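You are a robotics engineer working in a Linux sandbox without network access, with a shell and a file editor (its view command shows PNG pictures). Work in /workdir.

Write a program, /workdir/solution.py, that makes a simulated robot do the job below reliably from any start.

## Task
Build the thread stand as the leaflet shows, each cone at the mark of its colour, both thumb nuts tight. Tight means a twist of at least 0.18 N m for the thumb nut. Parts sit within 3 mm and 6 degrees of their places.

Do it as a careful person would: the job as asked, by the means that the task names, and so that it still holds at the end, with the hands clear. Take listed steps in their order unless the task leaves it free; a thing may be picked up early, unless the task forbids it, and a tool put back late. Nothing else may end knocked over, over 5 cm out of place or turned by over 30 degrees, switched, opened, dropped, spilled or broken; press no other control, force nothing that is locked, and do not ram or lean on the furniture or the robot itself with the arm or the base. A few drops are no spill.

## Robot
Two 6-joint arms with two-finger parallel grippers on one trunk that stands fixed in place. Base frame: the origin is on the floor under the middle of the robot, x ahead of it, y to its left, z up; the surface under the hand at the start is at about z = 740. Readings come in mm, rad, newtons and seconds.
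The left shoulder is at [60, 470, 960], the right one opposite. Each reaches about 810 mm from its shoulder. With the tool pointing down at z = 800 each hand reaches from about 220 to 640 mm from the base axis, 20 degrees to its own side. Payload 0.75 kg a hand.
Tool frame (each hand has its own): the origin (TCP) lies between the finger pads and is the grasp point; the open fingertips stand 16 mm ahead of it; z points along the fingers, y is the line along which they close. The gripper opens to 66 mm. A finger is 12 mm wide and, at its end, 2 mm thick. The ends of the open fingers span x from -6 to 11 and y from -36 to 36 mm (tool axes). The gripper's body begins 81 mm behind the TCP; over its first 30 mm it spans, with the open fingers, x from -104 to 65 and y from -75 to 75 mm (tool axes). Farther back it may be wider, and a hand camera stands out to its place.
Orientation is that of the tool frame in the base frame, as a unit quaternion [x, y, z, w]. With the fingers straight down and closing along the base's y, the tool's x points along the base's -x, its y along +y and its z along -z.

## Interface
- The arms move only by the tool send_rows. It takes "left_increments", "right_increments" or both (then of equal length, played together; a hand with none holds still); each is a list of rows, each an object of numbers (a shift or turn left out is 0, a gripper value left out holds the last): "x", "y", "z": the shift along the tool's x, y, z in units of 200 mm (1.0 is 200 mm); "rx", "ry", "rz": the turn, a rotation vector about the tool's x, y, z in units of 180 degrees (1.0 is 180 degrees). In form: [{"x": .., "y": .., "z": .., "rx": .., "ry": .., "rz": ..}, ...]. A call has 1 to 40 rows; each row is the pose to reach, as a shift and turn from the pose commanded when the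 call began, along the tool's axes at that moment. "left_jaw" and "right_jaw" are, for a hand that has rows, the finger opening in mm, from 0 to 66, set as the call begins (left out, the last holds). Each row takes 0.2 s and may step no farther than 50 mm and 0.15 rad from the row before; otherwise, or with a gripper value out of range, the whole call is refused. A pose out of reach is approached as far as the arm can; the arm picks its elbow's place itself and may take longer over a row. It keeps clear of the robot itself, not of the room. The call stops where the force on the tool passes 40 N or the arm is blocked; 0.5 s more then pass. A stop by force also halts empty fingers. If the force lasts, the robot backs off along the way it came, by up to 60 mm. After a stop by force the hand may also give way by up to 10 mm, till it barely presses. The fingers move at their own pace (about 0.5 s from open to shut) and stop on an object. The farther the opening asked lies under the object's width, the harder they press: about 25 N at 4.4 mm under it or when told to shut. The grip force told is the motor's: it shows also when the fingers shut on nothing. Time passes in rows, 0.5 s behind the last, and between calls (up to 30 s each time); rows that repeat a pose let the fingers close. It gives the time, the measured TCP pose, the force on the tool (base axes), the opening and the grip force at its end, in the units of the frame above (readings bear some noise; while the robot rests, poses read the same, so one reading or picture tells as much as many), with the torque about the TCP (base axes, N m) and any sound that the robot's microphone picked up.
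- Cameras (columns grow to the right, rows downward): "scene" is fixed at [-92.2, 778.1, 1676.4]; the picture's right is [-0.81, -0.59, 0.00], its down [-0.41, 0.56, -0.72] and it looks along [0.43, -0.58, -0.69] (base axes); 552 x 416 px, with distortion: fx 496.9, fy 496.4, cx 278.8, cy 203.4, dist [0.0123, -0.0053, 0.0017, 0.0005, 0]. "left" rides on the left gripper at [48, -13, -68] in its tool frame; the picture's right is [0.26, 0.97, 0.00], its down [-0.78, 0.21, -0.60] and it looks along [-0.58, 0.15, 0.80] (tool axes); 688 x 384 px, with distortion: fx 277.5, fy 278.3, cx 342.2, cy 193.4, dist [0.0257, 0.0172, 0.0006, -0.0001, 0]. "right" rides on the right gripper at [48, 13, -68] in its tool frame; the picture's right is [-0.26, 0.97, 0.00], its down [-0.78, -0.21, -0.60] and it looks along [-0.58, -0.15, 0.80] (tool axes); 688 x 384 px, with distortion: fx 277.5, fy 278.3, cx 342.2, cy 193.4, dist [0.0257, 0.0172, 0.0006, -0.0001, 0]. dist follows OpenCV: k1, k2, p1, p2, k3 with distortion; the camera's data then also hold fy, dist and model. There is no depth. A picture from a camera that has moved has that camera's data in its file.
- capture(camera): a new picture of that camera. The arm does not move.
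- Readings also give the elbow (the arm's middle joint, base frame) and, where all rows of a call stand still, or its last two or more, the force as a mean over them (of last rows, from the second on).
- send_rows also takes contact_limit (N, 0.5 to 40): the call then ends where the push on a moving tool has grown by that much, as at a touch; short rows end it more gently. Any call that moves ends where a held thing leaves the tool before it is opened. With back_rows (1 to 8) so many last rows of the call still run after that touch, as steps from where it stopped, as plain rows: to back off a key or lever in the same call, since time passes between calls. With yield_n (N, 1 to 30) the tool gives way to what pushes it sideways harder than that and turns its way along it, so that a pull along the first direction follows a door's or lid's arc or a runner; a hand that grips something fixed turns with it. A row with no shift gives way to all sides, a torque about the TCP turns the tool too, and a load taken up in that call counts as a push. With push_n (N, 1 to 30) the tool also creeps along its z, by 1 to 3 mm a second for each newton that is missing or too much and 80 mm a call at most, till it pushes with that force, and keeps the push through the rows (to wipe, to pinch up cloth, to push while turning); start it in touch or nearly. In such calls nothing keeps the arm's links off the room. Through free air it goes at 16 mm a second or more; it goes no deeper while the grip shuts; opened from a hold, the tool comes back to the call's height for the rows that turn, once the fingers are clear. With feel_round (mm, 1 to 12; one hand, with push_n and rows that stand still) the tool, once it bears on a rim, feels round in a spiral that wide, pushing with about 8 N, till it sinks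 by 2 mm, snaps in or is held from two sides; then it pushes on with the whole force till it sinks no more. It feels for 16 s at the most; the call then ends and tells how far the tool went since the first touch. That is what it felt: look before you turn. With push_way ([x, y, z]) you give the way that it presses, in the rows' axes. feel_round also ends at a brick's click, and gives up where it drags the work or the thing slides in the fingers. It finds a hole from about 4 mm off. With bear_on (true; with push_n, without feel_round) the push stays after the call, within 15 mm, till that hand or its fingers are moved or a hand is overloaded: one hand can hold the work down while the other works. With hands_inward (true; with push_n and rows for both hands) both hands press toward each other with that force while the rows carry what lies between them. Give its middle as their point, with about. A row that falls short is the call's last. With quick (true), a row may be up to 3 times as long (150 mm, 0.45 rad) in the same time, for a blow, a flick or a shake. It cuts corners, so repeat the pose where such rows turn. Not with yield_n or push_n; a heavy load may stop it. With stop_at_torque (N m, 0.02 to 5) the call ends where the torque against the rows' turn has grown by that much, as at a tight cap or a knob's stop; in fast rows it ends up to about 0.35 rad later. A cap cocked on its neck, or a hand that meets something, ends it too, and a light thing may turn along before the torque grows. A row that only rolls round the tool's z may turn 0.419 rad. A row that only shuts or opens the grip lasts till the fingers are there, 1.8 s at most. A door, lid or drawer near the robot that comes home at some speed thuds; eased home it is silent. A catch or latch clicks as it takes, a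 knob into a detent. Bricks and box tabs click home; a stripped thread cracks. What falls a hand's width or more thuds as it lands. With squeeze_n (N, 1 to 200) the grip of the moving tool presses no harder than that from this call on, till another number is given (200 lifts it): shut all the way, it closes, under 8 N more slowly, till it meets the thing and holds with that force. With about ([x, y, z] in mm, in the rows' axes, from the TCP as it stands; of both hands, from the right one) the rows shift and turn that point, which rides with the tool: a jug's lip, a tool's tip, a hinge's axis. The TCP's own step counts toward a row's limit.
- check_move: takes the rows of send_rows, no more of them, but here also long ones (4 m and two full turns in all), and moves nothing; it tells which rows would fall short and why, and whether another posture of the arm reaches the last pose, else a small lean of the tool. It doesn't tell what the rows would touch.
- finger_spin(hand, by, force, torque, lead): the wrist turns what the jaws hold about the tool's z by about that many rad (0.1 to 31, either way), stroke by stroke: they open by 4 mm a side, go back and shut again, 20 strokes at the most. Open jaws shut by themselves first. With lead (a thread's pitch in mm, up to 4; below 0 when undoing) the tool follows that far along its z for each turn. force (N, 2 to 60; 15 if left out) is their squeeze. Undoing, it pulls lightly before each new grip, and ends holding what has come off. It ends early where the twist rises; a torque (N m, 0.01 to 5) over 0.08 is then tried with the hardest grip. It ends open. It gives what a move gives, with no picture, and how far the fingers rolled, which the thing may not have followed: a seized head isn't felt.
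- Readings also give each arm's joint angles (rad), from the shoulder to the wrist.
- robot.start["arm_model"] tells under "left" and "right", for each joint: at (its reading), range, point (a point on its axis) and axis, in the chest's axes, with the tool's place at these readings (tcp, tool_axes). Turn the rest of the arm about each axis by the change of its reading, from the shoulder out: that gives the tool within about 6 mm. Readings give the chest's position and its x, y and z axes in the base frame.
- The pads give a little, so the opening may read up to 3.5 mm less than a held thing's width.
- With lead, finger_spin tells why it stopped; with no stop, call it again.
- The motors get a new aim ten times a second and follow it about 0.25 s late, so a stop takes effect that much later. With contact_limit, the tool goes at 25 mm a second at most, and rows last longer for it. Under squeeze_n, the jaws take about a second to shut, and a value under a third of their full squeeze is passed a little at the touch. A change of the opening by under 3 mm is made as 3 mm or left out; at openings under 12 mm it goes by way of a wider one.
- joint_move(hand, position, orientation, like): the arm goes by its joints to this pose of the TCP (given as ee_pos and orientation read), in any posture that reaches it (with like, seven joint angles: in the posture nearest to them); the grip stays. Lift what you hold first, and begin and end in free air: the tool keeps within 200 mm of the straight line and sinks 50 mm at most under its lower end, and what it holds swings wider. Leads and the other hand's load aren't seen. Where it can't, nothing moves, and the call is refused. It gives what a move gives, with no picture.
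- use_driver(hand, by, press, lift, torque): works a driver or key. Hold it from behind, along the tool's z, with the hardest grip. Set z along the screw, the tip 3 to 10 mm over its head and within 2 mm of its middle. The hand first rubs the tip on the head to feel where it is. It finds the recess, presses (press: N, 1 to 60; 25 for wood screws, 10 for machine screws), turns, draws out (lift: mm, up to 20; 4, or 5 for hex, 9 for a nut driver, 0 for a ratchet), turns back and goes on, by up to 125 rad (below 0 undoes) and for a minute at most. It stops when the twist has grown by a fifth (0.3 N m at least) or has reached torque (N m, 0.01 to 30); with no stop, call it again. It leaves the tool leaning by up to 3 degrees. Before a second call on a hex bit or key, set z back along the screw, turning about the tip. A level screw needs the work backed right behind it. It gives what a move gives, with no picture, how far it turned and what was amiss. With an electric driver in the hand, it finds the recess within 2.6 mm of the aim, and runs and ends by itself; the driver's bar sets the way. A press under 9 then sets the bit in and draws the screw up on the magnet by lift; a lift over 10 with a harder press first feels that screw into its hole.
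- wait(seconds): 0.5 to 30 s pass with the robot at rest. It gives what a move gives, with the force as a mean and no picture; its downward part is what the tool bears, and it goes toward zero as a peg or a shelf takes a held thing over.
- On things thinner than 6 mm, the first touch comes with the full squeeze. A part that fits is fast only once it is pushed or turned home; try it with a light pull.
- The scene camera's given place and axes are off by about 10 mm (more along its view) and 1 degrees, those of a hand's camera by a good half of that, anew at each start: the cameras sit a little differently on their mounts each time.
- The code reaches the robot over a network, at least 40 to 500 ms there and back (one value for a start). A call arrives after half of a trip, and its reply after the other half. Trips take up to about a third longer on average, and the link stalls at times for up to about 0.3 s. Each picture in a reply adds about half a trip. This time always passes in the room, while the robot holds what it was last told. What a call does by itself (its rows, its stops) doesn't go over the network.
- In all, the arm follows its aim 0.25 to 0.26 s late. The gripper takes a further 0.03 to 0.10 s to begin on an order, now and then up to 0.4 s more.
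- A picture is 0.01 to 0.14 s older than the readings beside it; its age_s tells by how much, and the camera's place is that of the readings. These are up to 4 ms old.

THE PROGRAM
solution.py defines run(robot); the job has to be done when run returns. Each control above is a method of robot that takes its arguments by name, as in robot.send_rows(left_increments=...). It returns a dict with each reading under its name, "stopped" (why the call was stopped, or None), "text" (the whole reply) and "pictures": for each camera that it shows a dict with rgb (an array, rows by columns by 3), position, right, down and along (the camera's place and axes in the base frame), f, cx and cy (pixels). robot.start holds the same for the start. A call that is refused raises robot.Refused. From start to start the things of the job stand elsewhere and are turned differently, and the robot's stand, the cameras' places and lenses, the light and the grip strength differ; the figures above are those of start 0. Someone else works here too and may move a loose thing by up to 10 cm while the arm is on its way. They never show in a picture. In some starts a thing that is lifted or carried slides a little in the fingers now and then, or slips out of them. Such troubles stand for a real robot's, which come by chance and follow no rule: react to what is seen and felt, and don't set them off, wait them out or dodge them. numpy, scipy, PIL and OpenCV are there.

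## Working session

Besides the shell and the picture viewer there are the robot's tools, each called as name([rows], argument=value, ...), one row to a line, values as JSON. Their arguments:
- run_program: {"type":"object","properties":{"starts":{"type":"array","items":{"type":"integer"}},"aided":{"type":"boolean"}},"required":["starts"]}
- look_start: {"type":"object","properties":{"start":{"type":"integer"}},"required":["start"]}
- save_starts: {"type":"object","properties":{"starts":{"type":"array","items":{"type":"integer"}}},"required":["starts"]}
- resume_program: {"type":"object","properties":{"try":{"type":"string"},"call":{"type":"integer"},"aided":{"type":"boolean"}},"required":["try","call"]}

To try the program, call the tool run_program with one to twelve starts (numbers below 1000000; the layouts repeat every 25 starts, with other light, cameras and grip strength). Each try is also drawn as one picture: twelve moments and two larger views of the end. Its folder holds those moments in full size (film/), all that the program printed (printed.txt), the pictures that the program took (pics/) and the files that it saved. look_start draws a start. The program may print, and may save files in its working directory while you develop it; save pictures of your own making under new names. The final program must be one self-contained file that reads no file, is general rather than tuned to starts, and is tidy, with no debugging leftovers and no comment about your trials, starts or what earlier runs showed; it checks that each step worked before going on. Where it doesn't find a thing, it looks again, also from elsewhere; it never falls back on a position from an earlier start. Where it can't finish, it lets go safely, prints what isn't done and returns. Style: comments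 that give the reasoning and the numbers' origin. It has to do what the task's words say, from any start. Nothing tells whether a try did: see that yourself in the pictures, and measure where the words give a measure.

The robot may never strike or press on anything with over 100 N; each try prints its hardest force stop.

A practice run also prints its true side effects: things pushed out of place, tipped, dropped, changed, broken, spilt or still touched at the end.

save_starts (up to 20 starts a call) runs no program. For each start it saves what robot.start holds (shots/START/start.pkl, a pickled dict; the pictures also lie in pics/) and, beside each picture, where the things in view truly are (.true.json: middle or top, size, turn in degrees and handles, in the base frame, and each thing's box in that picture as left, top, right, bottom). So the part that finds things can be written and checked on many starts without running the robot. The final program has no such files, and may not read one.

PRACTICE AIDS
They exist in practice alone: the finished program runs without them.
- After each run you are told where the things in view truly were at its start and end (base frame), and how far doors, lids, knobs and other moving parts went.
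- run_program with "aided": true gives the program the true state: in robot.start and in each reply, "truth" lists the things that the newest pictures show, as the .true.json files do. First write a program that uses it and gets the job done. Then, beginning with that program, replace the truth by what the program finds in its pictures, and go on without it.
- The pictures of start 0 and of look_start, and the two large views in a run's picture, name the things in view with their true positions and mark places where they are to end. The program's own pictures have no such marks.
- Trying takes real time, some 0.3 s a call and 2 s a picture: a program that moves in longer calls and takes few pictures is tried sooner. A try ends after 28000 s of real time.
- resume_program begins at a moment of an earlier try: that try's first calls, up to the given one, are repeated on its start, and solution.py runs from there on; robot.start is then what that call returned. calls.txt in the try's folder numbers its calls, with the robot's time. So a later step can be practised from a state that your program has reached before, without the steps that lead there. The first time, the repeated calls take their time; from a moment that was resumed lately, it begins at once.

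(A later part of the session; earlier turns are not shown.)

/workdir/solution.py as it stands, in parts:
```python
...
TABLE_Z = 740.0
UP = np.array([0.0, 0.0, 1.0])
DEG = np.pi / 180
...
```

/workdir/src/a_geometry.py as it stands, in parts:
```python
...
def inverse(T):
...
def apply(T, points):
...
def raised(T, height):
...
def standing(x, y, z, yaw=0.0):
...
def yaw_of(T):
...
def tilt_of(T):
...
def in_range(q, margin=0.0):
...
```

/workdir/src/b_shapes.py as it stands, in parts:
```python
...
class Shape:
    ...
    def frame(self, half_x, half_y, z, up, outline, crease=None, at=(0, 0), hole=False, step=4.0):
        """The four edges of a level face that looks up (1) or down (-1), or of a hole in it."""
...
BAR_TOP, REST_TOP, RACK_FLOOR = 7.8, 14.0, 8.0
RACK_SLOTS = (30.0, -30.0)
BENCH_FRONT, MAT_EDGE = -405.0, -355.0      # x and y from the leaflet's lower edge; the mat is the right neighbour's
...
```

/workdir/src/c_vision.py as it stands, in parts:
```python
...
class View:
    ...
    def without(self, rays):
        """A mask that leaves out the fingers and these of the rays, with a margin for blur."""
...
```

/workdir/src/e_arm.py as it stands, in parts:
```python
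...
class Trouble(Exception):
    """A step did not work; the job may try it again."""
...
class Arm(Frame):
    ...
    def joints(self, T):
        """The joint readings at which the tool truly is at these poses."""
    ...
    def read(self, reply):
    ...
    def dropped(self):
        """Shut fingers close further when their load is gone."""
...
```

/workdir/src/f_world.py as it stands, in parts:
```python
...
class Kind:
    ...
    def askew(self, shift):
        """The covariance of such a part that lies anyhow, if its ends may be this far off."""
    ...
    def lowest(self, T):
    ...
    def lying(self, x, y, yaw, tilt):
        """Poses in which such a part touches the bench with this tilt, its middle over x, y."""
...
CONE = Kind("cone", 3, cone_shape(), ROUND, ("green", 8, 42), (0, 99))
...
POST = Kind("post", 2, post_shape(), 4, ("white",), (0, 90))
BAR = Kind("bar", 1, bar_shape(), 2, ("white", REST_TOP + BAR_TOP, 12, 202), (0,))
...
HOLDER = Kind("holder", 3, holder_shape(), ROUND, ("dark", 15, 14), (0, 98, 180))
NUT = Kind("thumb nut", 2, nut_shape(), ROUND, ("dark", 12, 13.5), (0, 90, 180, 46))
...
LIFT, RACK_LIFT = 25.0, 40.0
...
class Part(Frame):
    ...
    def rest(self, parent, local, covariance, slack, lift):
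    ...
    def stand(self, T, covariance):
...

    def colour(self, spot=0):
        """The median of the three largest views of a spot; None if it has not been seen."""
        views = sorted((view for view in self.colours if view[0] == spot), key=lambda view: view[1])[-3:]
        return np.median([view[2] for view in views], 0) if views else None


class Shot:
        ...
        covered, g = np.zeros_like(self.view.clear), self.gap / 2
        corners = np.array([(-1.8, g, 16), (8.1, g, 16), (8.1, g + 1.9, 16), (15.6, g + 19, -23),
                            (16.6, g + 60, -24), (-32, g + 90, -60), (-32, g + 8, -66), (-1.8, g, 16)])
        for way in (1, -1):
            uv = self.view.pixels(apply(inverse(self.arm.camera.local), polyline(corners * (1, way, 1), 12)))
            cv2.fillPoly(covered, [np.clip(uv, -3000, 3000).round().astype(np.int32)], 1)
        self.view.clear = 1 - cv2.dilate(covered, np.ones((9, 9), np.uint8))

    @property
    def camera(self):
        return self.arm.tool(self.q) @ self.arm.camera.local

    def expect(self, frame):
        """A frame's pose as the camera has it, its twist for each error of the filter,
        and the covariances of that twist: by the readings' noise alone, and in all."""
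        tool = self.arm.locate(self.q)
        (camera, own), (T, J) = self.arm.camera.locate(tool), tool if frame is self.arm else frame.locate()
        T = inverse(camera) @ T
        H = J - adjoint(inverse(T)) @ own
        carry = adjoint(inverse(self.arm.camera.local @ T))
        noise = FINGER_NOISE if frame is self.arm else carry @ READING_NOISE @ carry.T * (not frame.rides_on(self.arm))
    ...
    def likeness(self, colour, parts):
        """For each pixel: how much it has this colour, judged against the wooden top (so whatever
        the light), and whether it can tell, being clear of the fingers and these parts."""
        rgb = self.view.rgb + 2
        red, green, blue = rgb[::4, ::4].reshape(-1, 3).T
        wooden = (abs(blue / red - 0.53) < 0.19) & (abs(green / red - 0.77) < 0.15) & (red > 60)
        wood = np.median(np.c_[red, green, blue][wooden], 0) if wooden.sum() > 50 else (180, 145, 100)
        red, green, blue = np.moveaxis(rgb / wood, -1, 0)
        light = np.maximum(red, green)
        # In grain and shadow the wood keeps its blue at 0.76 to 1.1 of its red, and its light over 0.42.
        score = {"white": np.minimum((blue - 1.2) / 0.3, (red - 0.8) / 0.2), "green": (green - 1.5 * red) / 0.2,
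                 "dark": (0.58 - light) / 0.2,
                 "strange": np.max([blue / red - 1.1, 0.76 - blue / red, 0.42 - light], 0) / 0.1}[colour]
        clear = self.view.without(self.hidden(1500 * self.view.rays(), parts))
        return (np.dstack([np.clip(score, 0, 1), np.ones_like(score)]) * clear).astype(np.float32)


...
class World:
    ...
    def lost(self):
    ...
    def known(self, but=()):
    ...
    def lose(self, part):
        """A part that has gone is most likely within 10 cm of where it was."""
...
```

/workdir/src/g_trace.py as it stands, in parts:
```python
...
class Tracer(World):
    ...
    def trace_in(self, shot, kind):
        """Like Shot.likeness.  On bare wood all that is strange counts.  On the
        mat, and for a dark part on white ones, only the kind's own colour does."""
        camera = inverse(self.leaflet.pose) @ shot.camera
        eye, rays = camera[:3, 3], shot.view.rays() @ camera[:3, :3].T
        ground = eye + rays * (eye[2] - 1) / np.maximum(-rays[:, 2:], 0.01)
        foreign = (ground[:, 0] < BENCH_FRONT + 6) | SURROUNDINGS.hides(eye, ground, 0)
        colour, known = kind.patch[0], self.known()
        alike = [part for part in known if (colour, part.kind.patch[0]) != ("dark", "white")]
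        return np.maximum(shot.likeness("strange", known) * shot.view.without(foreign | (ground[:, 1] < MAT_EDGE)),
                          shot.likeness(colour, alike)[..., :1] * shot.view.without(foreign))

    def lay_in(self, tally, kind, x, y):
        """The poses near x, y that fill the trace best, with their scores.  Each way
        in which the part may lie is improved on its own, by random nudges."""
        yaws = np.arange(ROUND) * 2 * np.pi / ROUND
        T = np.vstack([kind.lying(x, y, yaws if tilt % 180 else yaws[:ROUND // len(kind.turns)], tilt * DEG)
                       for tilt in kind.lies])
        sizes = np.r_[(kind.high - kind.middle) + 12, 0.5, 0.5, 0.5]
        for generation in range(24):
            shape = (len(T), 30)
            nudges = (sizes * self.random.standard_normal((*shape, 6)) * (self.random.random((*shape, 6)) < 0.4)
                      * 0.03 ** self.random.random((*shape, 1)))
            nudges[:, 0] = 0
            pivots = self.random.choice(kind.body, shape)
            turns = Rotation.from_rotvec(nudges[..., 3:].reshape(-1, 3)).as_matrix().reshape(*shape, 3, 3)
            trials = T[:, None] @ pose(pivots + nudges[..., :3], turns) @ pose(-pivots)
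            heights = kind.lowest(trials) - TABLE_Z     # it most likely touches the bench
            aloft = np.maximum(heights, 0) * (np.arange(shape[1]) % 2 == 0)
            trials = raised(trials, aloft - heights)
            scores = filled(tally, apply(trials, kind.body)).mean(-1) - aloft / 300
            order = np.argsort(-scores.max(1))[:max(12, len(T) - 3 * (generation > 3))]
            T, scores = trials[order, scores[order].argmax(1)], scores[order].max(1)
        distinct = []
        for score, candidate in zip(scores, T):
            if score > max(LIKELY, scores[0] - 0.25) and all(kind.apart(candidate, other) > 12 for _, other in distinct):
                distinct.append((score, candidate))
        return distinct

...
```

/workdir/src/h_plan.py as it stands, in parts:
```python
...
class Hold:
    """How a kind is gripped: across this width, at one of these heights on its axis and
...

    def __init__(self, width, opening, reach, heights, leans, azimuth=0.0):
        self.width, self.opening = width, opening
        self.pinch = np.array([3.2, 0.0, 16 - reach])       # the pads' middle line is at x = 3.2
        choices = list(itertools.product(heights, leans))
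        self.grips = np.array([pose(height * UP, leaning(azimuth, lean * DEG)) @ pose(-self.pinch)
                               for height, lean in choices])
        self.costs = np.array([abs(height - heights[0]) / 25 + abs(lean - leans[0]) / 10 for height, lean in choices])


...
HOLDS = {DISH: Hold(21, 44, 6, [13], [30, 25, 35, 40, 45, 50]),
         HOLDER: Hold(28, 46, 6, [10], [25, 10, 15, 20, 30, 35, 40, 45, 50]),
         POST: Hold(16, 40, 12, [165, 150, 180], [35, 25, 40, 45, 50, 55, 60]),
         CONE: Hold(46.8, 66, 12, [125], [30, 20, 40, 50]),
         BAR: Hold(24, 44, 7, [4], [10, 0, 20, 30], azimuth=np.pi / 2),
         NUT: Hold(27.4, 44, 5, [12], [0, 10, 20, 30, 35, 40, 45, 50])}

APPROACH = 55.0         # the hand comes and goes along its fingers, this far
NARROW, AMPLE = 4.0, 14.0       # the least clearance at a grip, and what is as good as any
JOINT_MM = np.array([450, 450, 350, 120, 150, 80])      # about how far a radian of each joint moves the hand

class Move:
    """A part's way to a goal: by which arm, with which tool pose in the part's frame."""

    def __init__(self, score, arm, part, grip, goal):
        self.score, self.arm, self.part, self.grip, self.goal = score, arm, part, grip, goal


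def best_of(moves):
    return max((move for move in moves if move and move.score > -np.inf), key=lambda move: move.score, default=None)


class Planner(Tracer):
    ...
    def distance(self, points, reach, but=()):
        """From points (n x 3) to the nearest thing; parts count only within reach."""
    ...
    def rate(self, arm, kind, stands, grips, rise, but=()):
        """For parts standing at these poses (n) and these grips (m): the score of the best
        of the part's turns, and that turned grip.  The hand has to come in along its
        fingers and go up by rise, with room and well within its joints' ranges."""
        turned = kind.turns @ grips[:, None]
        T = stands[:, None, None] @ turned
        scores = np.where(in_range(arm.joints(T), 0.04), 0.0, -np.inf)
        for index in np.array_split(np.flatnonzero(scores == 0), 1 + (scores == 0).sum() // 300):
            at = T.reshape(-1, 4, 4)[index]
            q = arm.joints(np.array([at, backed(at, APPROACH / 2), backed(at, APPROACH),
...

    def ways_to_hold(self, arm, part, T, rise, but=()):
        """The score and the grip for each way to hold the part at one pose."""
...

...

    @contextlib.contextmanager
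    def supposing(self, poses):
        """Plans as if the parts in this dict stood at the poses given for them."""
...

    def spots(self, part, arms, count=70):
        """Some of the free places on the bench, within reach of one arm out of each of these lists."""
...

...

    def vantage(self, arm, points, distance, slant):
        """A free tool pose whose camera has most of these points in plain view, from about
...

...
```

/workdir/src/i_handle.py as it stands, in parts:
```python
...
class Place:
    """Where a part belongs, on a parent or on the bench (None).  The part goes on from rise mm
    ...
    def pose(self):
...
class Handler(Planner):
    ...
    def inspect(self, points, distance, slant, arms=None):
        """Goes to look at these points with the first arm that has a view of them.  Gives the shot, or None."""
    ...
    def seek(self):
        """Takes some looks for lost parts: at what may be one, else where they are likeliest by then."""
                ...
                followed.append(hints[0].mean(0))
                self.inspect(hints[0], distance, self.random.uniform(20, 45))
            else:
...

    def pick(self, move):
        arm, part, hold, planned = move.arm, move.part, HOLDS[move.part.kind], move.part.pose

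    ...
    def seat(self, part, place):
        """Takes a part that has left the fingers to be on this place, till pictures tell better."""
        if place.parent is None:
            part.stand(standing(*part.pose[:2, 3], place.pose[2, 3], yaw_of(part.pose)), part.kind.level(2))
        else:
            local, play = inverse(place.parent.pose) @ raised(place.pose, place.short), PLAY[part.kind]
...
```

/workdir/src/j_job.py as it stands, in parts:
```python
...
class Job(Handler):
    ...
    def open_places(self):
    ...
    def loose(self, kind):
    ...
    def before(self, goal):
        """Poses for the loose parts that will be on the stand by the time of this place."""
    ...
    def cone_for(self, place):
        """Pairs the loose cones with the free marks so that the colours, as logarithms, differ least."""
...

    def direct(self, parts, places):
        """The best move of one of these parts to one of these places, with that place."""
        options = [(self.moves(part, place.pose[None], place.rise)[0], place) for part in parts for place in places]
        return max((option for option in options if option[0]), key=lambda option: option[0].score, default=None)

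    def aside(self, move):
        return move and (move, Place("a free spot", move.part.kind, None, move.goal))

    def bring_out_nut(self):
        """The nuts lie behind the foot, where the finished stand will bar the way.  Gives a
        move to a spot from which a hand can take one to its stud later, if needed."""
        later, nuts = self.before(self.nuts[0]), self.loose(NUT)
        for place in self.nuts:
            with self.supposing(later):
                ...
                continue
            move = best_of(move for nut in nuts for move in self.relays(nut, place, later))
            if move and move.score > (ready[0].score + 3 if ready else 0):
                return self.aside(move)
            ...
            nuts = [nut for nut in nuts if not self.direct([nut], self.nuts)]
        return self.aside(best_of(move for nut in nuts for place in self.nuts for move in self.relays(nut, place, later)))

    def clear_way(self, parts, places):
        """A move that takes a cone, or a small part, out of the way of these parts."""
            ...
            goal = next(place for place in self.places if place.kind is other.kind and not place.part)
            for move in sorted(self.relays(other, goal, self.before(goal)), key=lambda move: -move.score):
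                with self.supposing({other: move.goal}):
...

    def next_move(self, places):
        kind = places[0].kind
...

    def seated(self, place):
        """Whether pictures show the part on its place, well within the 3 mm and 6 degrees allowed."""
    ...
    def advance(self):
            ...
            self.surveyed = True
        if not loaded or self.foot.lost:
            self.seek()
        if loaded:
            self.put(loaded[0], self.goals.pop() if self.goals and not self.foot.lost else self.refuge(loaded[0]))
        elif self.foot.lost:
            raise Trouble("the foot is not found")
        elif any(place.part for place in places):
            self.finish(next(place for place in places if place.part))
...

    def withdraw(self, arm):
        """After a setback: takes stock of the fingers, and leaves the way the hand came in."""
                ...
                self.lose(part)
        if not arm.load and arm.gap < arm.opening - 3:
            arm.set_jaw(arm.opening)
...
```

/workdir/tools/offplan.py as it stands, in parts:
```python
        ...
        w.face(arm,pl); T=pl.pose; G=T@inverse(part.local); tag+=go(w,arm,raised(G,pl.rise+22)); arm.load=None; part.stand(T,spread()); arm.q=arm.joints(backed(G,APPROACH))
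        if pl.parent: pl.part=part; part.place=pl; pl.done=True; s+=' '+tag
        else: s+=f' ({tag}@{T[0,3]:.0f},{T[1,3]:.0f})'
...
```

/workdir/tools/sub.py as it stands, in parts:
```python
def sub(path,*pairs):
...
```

View /workdir/v/a.png

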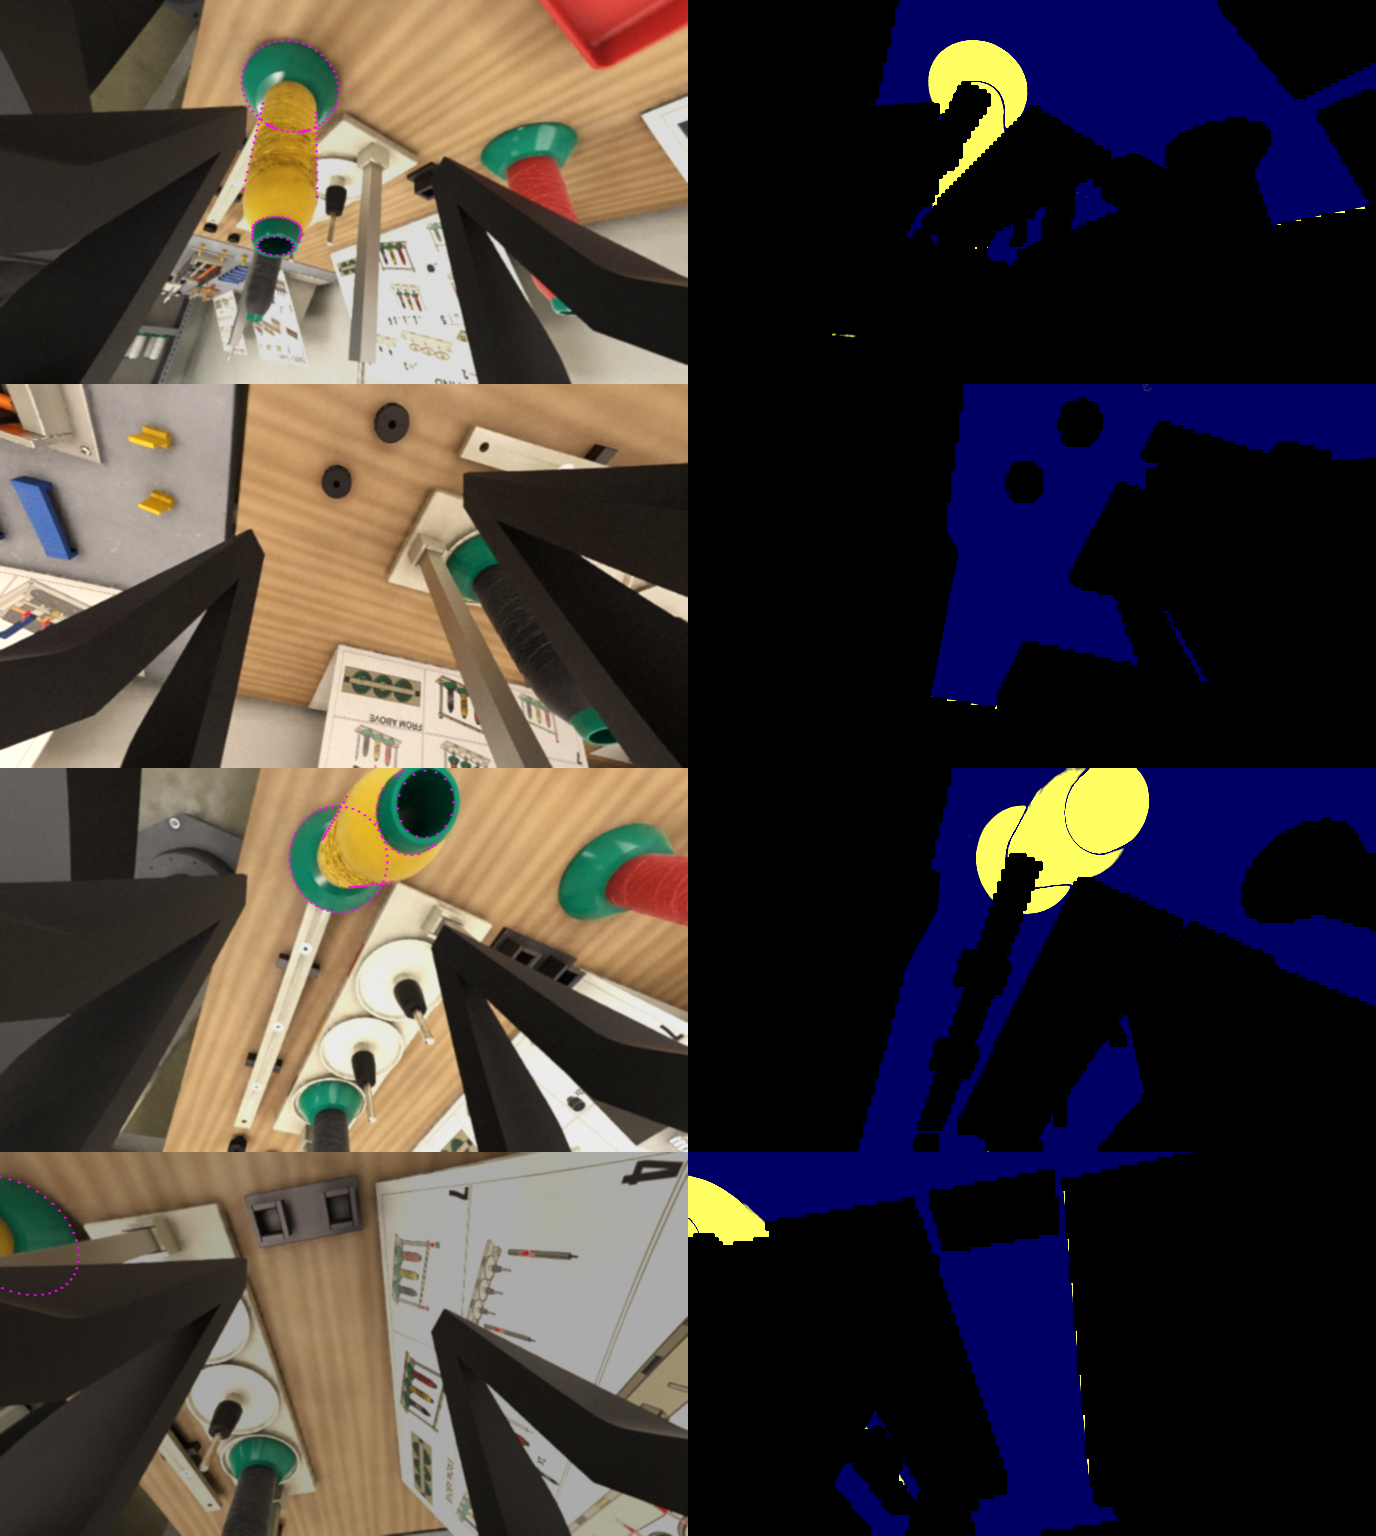

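```bash
cd /workdir; cat > /tmp/t3.py <<'E'
exec(open('/workdir/tools/sub.py').read())
sub('src/f_world.py',
('''                 "dark": (0.58 - light) / 0.2,
''','''                 "dark": (0.58 - light) / 0.2,
                 "deep": np.max([green - 1.5 * red, 0.76 - blue / red, 0.5 - light], 0) / 0.1,
'''),
('''    def colour(self, spot=0):''','''    @property
    def fallen(self):
        return tilt_of(self.pose) > 25 * DEG

    def colour(self, spot=0):'''))
sub('src/g_trace.py',
('''On bare wood all that is strange counts.  On the
        mat, and for a dark part on white ones, only the kind's own colour does."""''',
'''On bare wood all that is strange counts.  Against the grey mat and
        the white parts only a deep colour does; a white part shows against the mat alone."""'''),
(('        colour, known = kind.patch[0]','    def lay_in'),'''        known = self.known()
        own = (shot.likeness("white", known) if kind.patch[0] == "white" else
               shot.likeness("deep", [part for part in known if part.kind.patch[0] != "white"]))
        return np.maximum(shot.likeness("strange", known) * shot.view.without(foreign | (ground[:, 1] < MAT_EDGE)),
                          own[..., :1] * shot.view.without(foreign))

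'''))
sub('src/h_plan.py',
('''    def __init__(self, width, opening, reach, heights, leans, azimuth=0.0):''','''    def __init__(self, width, opening, reach, heights, leans, azimuth=0.0, lean_cost=0.1):'''),
('''abs(lean - leans[0]) / 10 for height, lean in choices])''','''abs(lean - leans[0]) * lean_cost
                               for height, lean in choices])'''),
('''Hold(24, 44, 7, [4], ''','''Hold(24, 44, 7, [4, 6.5, 9], '''),
('''
APPROACH = 55.0''','''# A fallen part is gripped near its centre of mass, with whatever lean its two poses call for.
LEANS = np.arange(-180, 180, 5)
FALLEN_HOLDS = {HOLDER: Hold(28, 46, 6, [10], LEANS, lean_cost=0), NUT: Hold(27.4, 44, 5, [12], LEANS, lean_cost=0),
                CONE: Hold(46.8, 66, 12, [100, 125, 75], LEANS[::2], lean_cost=0),
                POST: Hold(16, 40, 3, [130, 160, 100], LEANS[::2], lean_cost=0)}

APPROACH = 55.0'''),
(('class Move:','def best_of'),'''def hold_for(part):
    return part.fallen and FALLEN_HOLDS.get(part.kind) or HOLDS[part.kind]


class Move:
    """A part's way to a goal: by which arm, with which tool pose in the part's frame."""

    def __init__(self, score, arm, part, grip, goal):
        self.score, self.arm, self.part, self.grip, self.goal = score, arm, part, grip, goal
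        self.hold = hold_for(part)


'''),
('''        scores = np.where(in_range(arm.joints(T), 0.04), 0.0, -np.inf)
''','''        usable = (T[..., 2, 2] < -0.3) & (np.abs(T[..., 2, 1]) < 0.45)     # from above, closing about level
        usable[usable] = in_range(arm.joints(T[usable]), 0.04)
        scores = np.where(usable, 0.0, -np.inf)
'''),
(('    def ways_to_hold','    @contextlib'),'''    def ways_to_take(self, arm, part):
        """The score and the grip for each way to take the part from where it is."""
        scores, grips = self.rate(arm, part.kind, part.pose[None], hold_for(part).grips, part.lift)
        return scores[0], grips[0]

    def link(self, arm, part, hold, scores, stands, rise):
        """Given the scores of the ways to hold at one end of a move: for each of these
        poses at its other end, the best score of the whole move and that way's number."""
        usable = np.flatnonzero(scores > -np.inf)
        if not len(usable) or not len(stands):
            return np.full(len(stands), -np.inf), np.zeros(len(stands), int)
        there = self.rate(arm, part.kind, stands, hold.grips[usable], rise, [part])[0]
        both = 0.8 * np.minimum(there, scores[usable]) + 0.1 * (there + scores[usable]) - hold.costs[usable]
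        return both.max(1), usable[both.argmax(1)]

    def moves(self, part, stands, rise):
        """For each of these poses, the best single move that takes the part there, or None."""
        found = []
        for arm in self.arms:
            picks, grips = self.ways_to_take(arm, part)
            scores, ways = self.link(arm, part, hold_for(part), picks, stands, rise)
            found.append([Move(score, arm, part, grips[way], stand) for score, way, stand in zip(scores, ways, stands)])
        return [best_of(options) for options in zip(*found)]

'''),
(('    def spots(','    def vantage('),'''    def spots(self, part, arms, count=70, tilt=0.0, sway=0.0):
        """Some poses in which the part has room on the bench, within reach of one arm out of each of
        these lists.  Its tilt may be larger by up to sway.  A part on its side may roll, and keeps off the edge."""
        kind = part.kind
        points = apply(self.leaflet.pose, self.random.uniform((BENCH_FRONT, MAT_EDGE, 0), (-20, 400, 0), (1500, 3)))
        for choice in arms:
            points = points[sum(np.linalg.norm(points - arm.shoulder[:3, 3], axis=1) < 760 for arm in choice)
                            + np.zeros(len(points)) > 0]
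        yaws, sways = self.random.uniform(0, (2 * np.pi, sway), (len(points), 2)).T
        T = kind.lying(*points.T[:2], yaws, tilt + sways)
        body = np.maximum(apply(T, np.vstack([kind.outline, kind.body])), (-np.inf, -np.inf, TABLE_Z + 13))
        room = self.distance(body.reshape(-1, 3), 30, [part]).reshape(body.shape[:2]).min(1)
        front = apply(inverse(self.leaflet.pose), body)[..., 0].min(1) - BENCH_FRONT
        return T[(room > 9 + kind.high[2] / 25) & (front > (40 if tilt else 10 - 0.4 * kind.radius))][:count]

    def relays(self, part, goals, rise, meanwhile=(), tilt=0.0, sway=0.0):
        """Moves to free spots from which the part can go on to one of these poses, by another
        grip or the other hand, once other parts stand as the dict meanwhile has them."""
        hold = (FALLEN_HOLDS if tilt else HOLDS)[part.kind]
        takers = [arm for arm in self.arms if self.ways_to_take(arm, part)[0].max() > -np.inf]
        with self.supposing(dict(meanwhile)):
            ways = {arm: self.rate(arm, part.kind, goals, hold.grips, rise, [part])[0].max(0) for arm in self.arms}
        givers = [arm for arm in ways if ways[arm].max() > -np.inf]
        spots = self.spots(part, [takers, givers], 200 if tilt else 70, tilt, sway)
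        if not len(spots):
            return []
        resting = part.kind.lying(*apply(spots, [part.kind.middle])[:, 0].T[:2], np.arctan2(-spots[:, 0, 1], spots[:, 1, 1]), tilt)
        with self.supposing(dict(meanwhile)):
            onward = np.max([self.link(arm, part, hold, ways[arm], resting, LIFT)[0] for arm in givers], 0)
        if tilt:        # any new way of lying may help more than none
            onward = np.maximum(onward, self.random.uniform(-25, -15, len(onward)))
        moves = self.moves(part, spots[onward > -np.inf], LIFT)
        for move, score in zip(moves, onward[onward > -np.inf]):
            if move:
                move.score = min(move.score, score) - np.linalg.norm((move.goal - part.pose)[:2, 3]) / 250
        return [move for move in moves if move]

'''))
sub('src/i_handle.py',
('''move.arm, move.part, HOLDS[move.part.kind], move.part.pose''','''move.arm, move.part, move.hold, move.part.pose'''),
('''self.inspect(hints[0], distance, self.random.uniform(20, 45))''','''self.inspect(hints[0], distance, self.random.uniform(18, 40))'''),
('''        if place.parent is None:
            part.stand(standing(*part.pose[:2, 3], place.pose[2, 3], yaw_of(part.pose)), part.kind.level(2))
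        else:''','''        if part.fallen:
            part.rest(None, part.pose, part.kind.askew(3), part.kind.askew(3), LIFT)
        elif place.parent is None:
            level = standing(*part.pose[:2, 3], part.kind.lowest(place.pose), yaw_of(part.pose))
            part.stand(level, part.kind.level(2 + 10 * tilt_of(part.pose)))
        else:'''))
sub('src/j_job.py',
(('    def direct(','    def bring_out_nut'),'''    def direct(self, parts, places):
        """The best move of one of these parts to one of these places, with that place."""
        poses, rise = np.array([place.pose for place in places]), max((place.rise for place in places), default=0)
        options = [(move, place) for part in parts for move, place in zip(self.moves(part, poses, rise), places) if move]
        return max(options, key=lambda option: option[0].score, default=None)

    def toward(self, part, place, meanwhile=()):
        return self.relays(part, place.pose[None], place.rise, meanwhile)

    def aside(self, move):
        return move and (move, Place("a free spot", move.part.kind, None, move.goal))

'''),
('self.relays(nut, place, later))\n            if move','self.toward(nut, place, later))\n            if move'),
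('for move in self.relays(nut, place, later)))','for move in self.toward(nut, place, later)))'),
('self.relays(other, goal, self.before(goal))','self.toward(other, goal, self.before(goal))'),
(('    def next_move(','    def seated('),'''    def shelves(self, part, arms, sway=0.0):
        """The places where a part can wait upright."""
        if part.kind is BAR:
            return [Place("its rests", BAR, None, raised(self.rests.pose, REST_TOP))]
        if part.kind is POST:
            slots = [Place("the rack", POST, self.rack, pose((x, 0, RACK_FLOOR)), RACK_LIFT - 16, 1.8) for x in RACK_SLOTS]
            return [slot for slot in slots if self.distance(apply(slot.pose, [100 * UP]), 30, [part])[0] > 10]
        return [Place("a free spot", part.kind, None, T) for T in self.spots(part, [arms], 120, 0, sway)]

    def righting(self, part, places):
        """A move that stands a fallen part up.  The hand can turn it by little more than a right angle,
        and not toward every side, so it may first have to be laid down another way round."""
        sway = 9 / max(2 * part.kind.radius, part.kind.high[2])     # let go, it tips home by 9 mm at most
        goals = [place for place in places if place.kind is POST is part.kind] + self.shelves(part, self.arms, sway)
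        found = self.direct([part], goals)
        if found and found[0].score > 3 or not goals:
            return found
        poses = np.array([goal.pose for goal in goals[:16]])
        other = best_of(self.relays(part, poses, LIFT, (), part.kind.lies[1] * DEG, sway))
        return self.aside(other) if other and (not found or other.score > found[0].score + 3) else found

    def next_move(self, places):
        kind = places[0].kind
        for part in self.known():
            found = part.fallen and part.kind in FALLEN_HOLDS and self.righting(part, places)
            if found:
                return found
        parts = [self.cone_for(places[0])] if kind is CONE else self.loose(kind)
        if kind is POST and not self.nuts_out:
            found = self.bring_out_nut()
            if found:
                return found
            self.nuts_out = True
        found = self.direct(parts, places)
        if kind not in (POST, BAR) and (not found or found[0].score < 4):      # a tight grip is worth a detour
            relay = best_of(move for part in parts for place in places for move in self.toward(part, place))
            if relay and (not found or relay.score > found[0].score + 4):
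                return self.aside(relay)
        return found or self.clear_way(parts, places)

    def refuge(self, arm):
        """Where to set down a load that cannot go on its place, so that it can be gripped anew."""
        part = arm.load
        beds = [Place("a free spot", part.kind, None, T) for tilt in part.kind.lies[:2][-1:]
                for T in self.spots(part, [[arm]], 200, tilt * DEG)]
        for places in (self.shelves(part, [arm]), beds):
            poses = np.array([place.pose for place in places]).reshape(-1, 4, 4)
            scores = self.rate(arm, part.kind, poses, inverse(part.local)[None], LIFT)[0][:, 0]
            scores -= np.linalg.norm((poses - part.pose)[:, :3, 3], axis=1) / 60
            if scores.max(initial=-np.inf) > -np.inf:
                return places[scores.argmax()]
        raise Trouble(f"there is no room for the {part.kind.name}")

'''),
('''        if not loaded or self.foot.lost:
            self.seek()
''','''        if self.lost() and (not loaded or self.foot.lost):
            self.seek()
            for part in self.known():
                self.claim(part)
'''),
('''        elif self.foot.lost:
            raise Trouble("the foot is not found")
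''','''        elif self.foot.lost or self.lost() and self.setbacks < 3:     # later it may come to light as others go
            raise Trouble(f"the {self.lost()[0].kind.name} is not found")
'''),
(('''    def withdraw(''','''        if not arm.load and arm.gap'''),'''    def claim(self, part):
        """Whether a loose part is on an open place, or over its pin, and is then taken to sit there."""
        for place in self.open_places():
            off = (part.pose - place.pose)[:3, 3]
            if (place.kind is part.kind and not (place.part or part.place or part.fallen)
                    and np.linalg.norm(off[:2]) < 4 and -5 < off[2] < place.rise + 25):
                self.seat(part, place)
                return True
        return False

    def withdraw(self, arm):
        """After a setback: takes stock of the fingers, and leaves the way the hand came in."""
        if arm.dropped():
            part, arm.load = arm.load, None
            if not self.claim(part):
                self.lose(part)
'''))
E
python /tmp/t3.py; sed -i 's/pl.part=part; part.place=pl; pl.done=True; s+=/pl.part=part; part.place=pl; pl.done=True; s+=/' tools/offplan.py; OMP_NUM_THREADS=1 python tools/offplan.py 0 1 2 3 4 5 6 7 8 9 > /tmp/o1 2>&1 & OMP_NUM_THREADS=1 python tools/offplan.py 10 11 12 13 14 15 16 17 18 19 > /tmp/o2 2>&1; wait; cat /tmp/o1 /tmp/o2
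```

```text
0: dR30:14 dR30:12 (dR30:11@312,-182) dL35:11 hL25:12 hL20:10 FAILholder (nR30:8@359,-51) pL45:10 pL35:12 cL20:9 cL30:11 cL20:9 bL10:13 nL30:10 nR20:7 16s [ 0.1 22.9] [ 0.5 42. ]
1: dR30:13 dR30:12 dL40:10 hL25:14 hL25:13 hL25:12 (nR0:13@279,-72) pL40:12 pL35:12 cL20:9 cL20:10 cL30:10 bL10:13 nL0:14 nR30:7 16s [ 0.1 22.4] [ 0.5 42. ]
2: dR30:12 dR40:11 dL40:10 hL25:14 hL25:12 hL25:9 (nR20:10@354,-35) (nL20:10@310,-135) pL35:13 pL35:12 cL20:9 cL30:10 cL20:9 bL10:13 nR10:13 nL0:12 16s [ 0.1 22.7] [ 0.5 42. ]
3: dR30:14 dL30:12 (dR30:11@404,-115) dL30:12 hL25:14 hL25:12 hL25:12 (nL20:11@306,-56) pL35:13 pL35:13 cL30:10 cL20:9 cL20:9 bL10:13 nL0:14 nR20:12 17s [ 0.1 22.7] [ 0.5 42. ]
4: dR30:14 dR30:12 FAILdish hL25:13 hL25:12 hL40:10 (nR10:11@339,41) pL45:11 pL35:12 cL30:9 cL20:9 cL30:10 bL10:13 nR0:13 (nR10:12@308,-98) nL10:13 16s [ 0.1 23.1] [ 0.6 44. ]
5: dR30:14 dR40:11 (dR30:11@300,-159) dL30:12 hL25:13 hL25:13 hL30:11 (nL20:10@595,388) (nL35:9@399,-138) pL40:12 pL35:12 cL30:10 cL20:9 cL20:9 bL10:13 nL0:14 nR10:12 18s [ 0.1 22.9] [ 0.7 44. ]
6: dR30:13 dR30:12 (dR30:11@339,-162) dL30:12 hL25:14 hR35:13 hL20:11 (nR10:12@274,-36) pL35:12 pL35:12 cL20:9 cL20:9 cL30:10 bL10:13 nL0:14 nR30:11 11s [ 0.1 22.9] [ 0.7 44. ]
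7: dR30:14 dL30:12 (dR25:12@414,-101) dL30:12 hL25:14 hL25:13 hL25:12 (nL20:10@283,-94) (nL30:10@343,-125) pL35:13 pL35:13 cL20:10 cL20:10 cL30:10 bL10:13 nL10:13 nL30:11 20s [ 0.1 22.6] [ 0.7 44. ]
8: dR30:14 dR30:12 (dR30:4@300,-209) dL45:5 hL25:13 hR30:12 hL25:12 (nR0:11@346,-85) pL50:9 pL35:12 cL30:10 cL20:10 cL20:9 bL10:13 nR0:13 (nR20:10@332,-52) nL0:14 16s [ 0.1 22.7] [ 0.7 44. ]
9: dR30:13 dR30:12 (dR30:11@305,-162) dL30:12 hL25:14 hL25:13 (hR35:12@556,24) hL25:12 (nR10:12@275,-72) pL45:11 pL35:12 cL30:9 cL30:11 cL20:9 bL10:13 nL0:14 nR10:13 15s [ 0.1 22.7] [ 0.7 44. ]
10: dR30:14 dR30:12 (dR30:10@289,-202) dL40:10 hL25:13 hL25:13 hL25:12 (nR10:11@341,66) pL50:9 pL35:12 cL30:11 cL20:9 cL20:9 bL20:7 nL0:13 nR35:9 18s [ 0.1 22.6] [ 0.5 34. ]
11: dR30:14 dR30:12 (dR30:10@289,-202) dL40:10 hL25:13 hR45:5 FAILholder (nR10:12@281,-37) (nR30:10@552,-81) pL45:10 pL35:12 cL30:9 cL30:11 cL20:9 bL10:13 nL0:14 nR20:11 18s [ 0.1 22. ] [ 0.8 42. ]
12: dR35:12 dR30:12 (dR30:9@300,-209) dL45:10 hL25:13 hL25:12 hL20:5 (nR10:11@285,-76) (nL30:9@293,-180) pL50:9 pL35:12 cL30:10 cL20:10 cL20:9 bL10:12 nR0:13 nL30:11 17s [ 0.1 22.7] [ 0.8 42. ]
13: dR35:13 dL30:12 (dR30:12@418,-117) dL30:12 hL25:14 hL25:12 FAILholder (nR20:11@359,-31) pL35:13 pL35:12 cL30:11 cL20:9 cL20:9 bL10:13 nL0:14 nR35:10 17s [ 0.1 22.8] [ 0.8 42. ]
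14: dR30:13 dR30:12 (dR30:11@312,-182) dL35:11 hL25:12 hL30:12 hL35:11 (nR10:11@353,11) pL45:10 pL35:12 cL30:9 cL30:11 cL20:9 bL10:13 nL0:13 nR30:10 12s [ 0.1 22.6] [ 0.8 42. ]
15: dR30:14 dL30:12 dL35:11 hL25:13 hL25:12 hL25:12 (nL10:12@535,224) pL35:13 pL35:12 cL20:9 cL20:10 cL30:10 bL10:12 nL0:14 nR20:12 13s [ 0.1 22.5] [ 0.8 42. ]
16: dR30:12 dR30:12 (dR35:3@334,-186) dL40:9 hL25:13 hR25:12 FAILholder (nR20:9@336,-58) pL40:11 pL35:12 cL20:10 cL30:10 cL20:9 bL10:13 nL10:13 nR45:8 14s [ 0.1 22.6] [ 0.8 42. ]
17: dR30:14 dR30:12 (dR30:11@305,-162) dL30:12 hL25:14 hL25:13 FAILholder (nR20:10@347,-10) pL45:8 pL35:12 cL30:9 cL20:10 cL30:10 bL10:13 nL0:13 nR30:10 12s [ 0.1 22.6] [ 0.8 42. ]
18: dR30:14 dL30:12 (dR25:12@426,-115) dL30:12 hL25:14 hL25:12 FAILholder (nL20:10@322,-81) pL35:13 pL35:13 cL20:10 cL20:9 cL30:10 bL10:13 nL10:13 nR35:10 13s [ 0.1 22.5] [ 0.8 42. ]
19: dR30:13 dR30:12 (dR30:10@315,-192) dL40:10 hL25:13 hL25:13 (hR35:10@345,-167) hL35:11 (nR10:11@280,-32) pL50:9 pL35:12 cL30:10 cL20:9 cL30:10 bL20:12 nL0:14 nR30:10 16s [ 0.1 22.5] [ 0.8 42. ]
```

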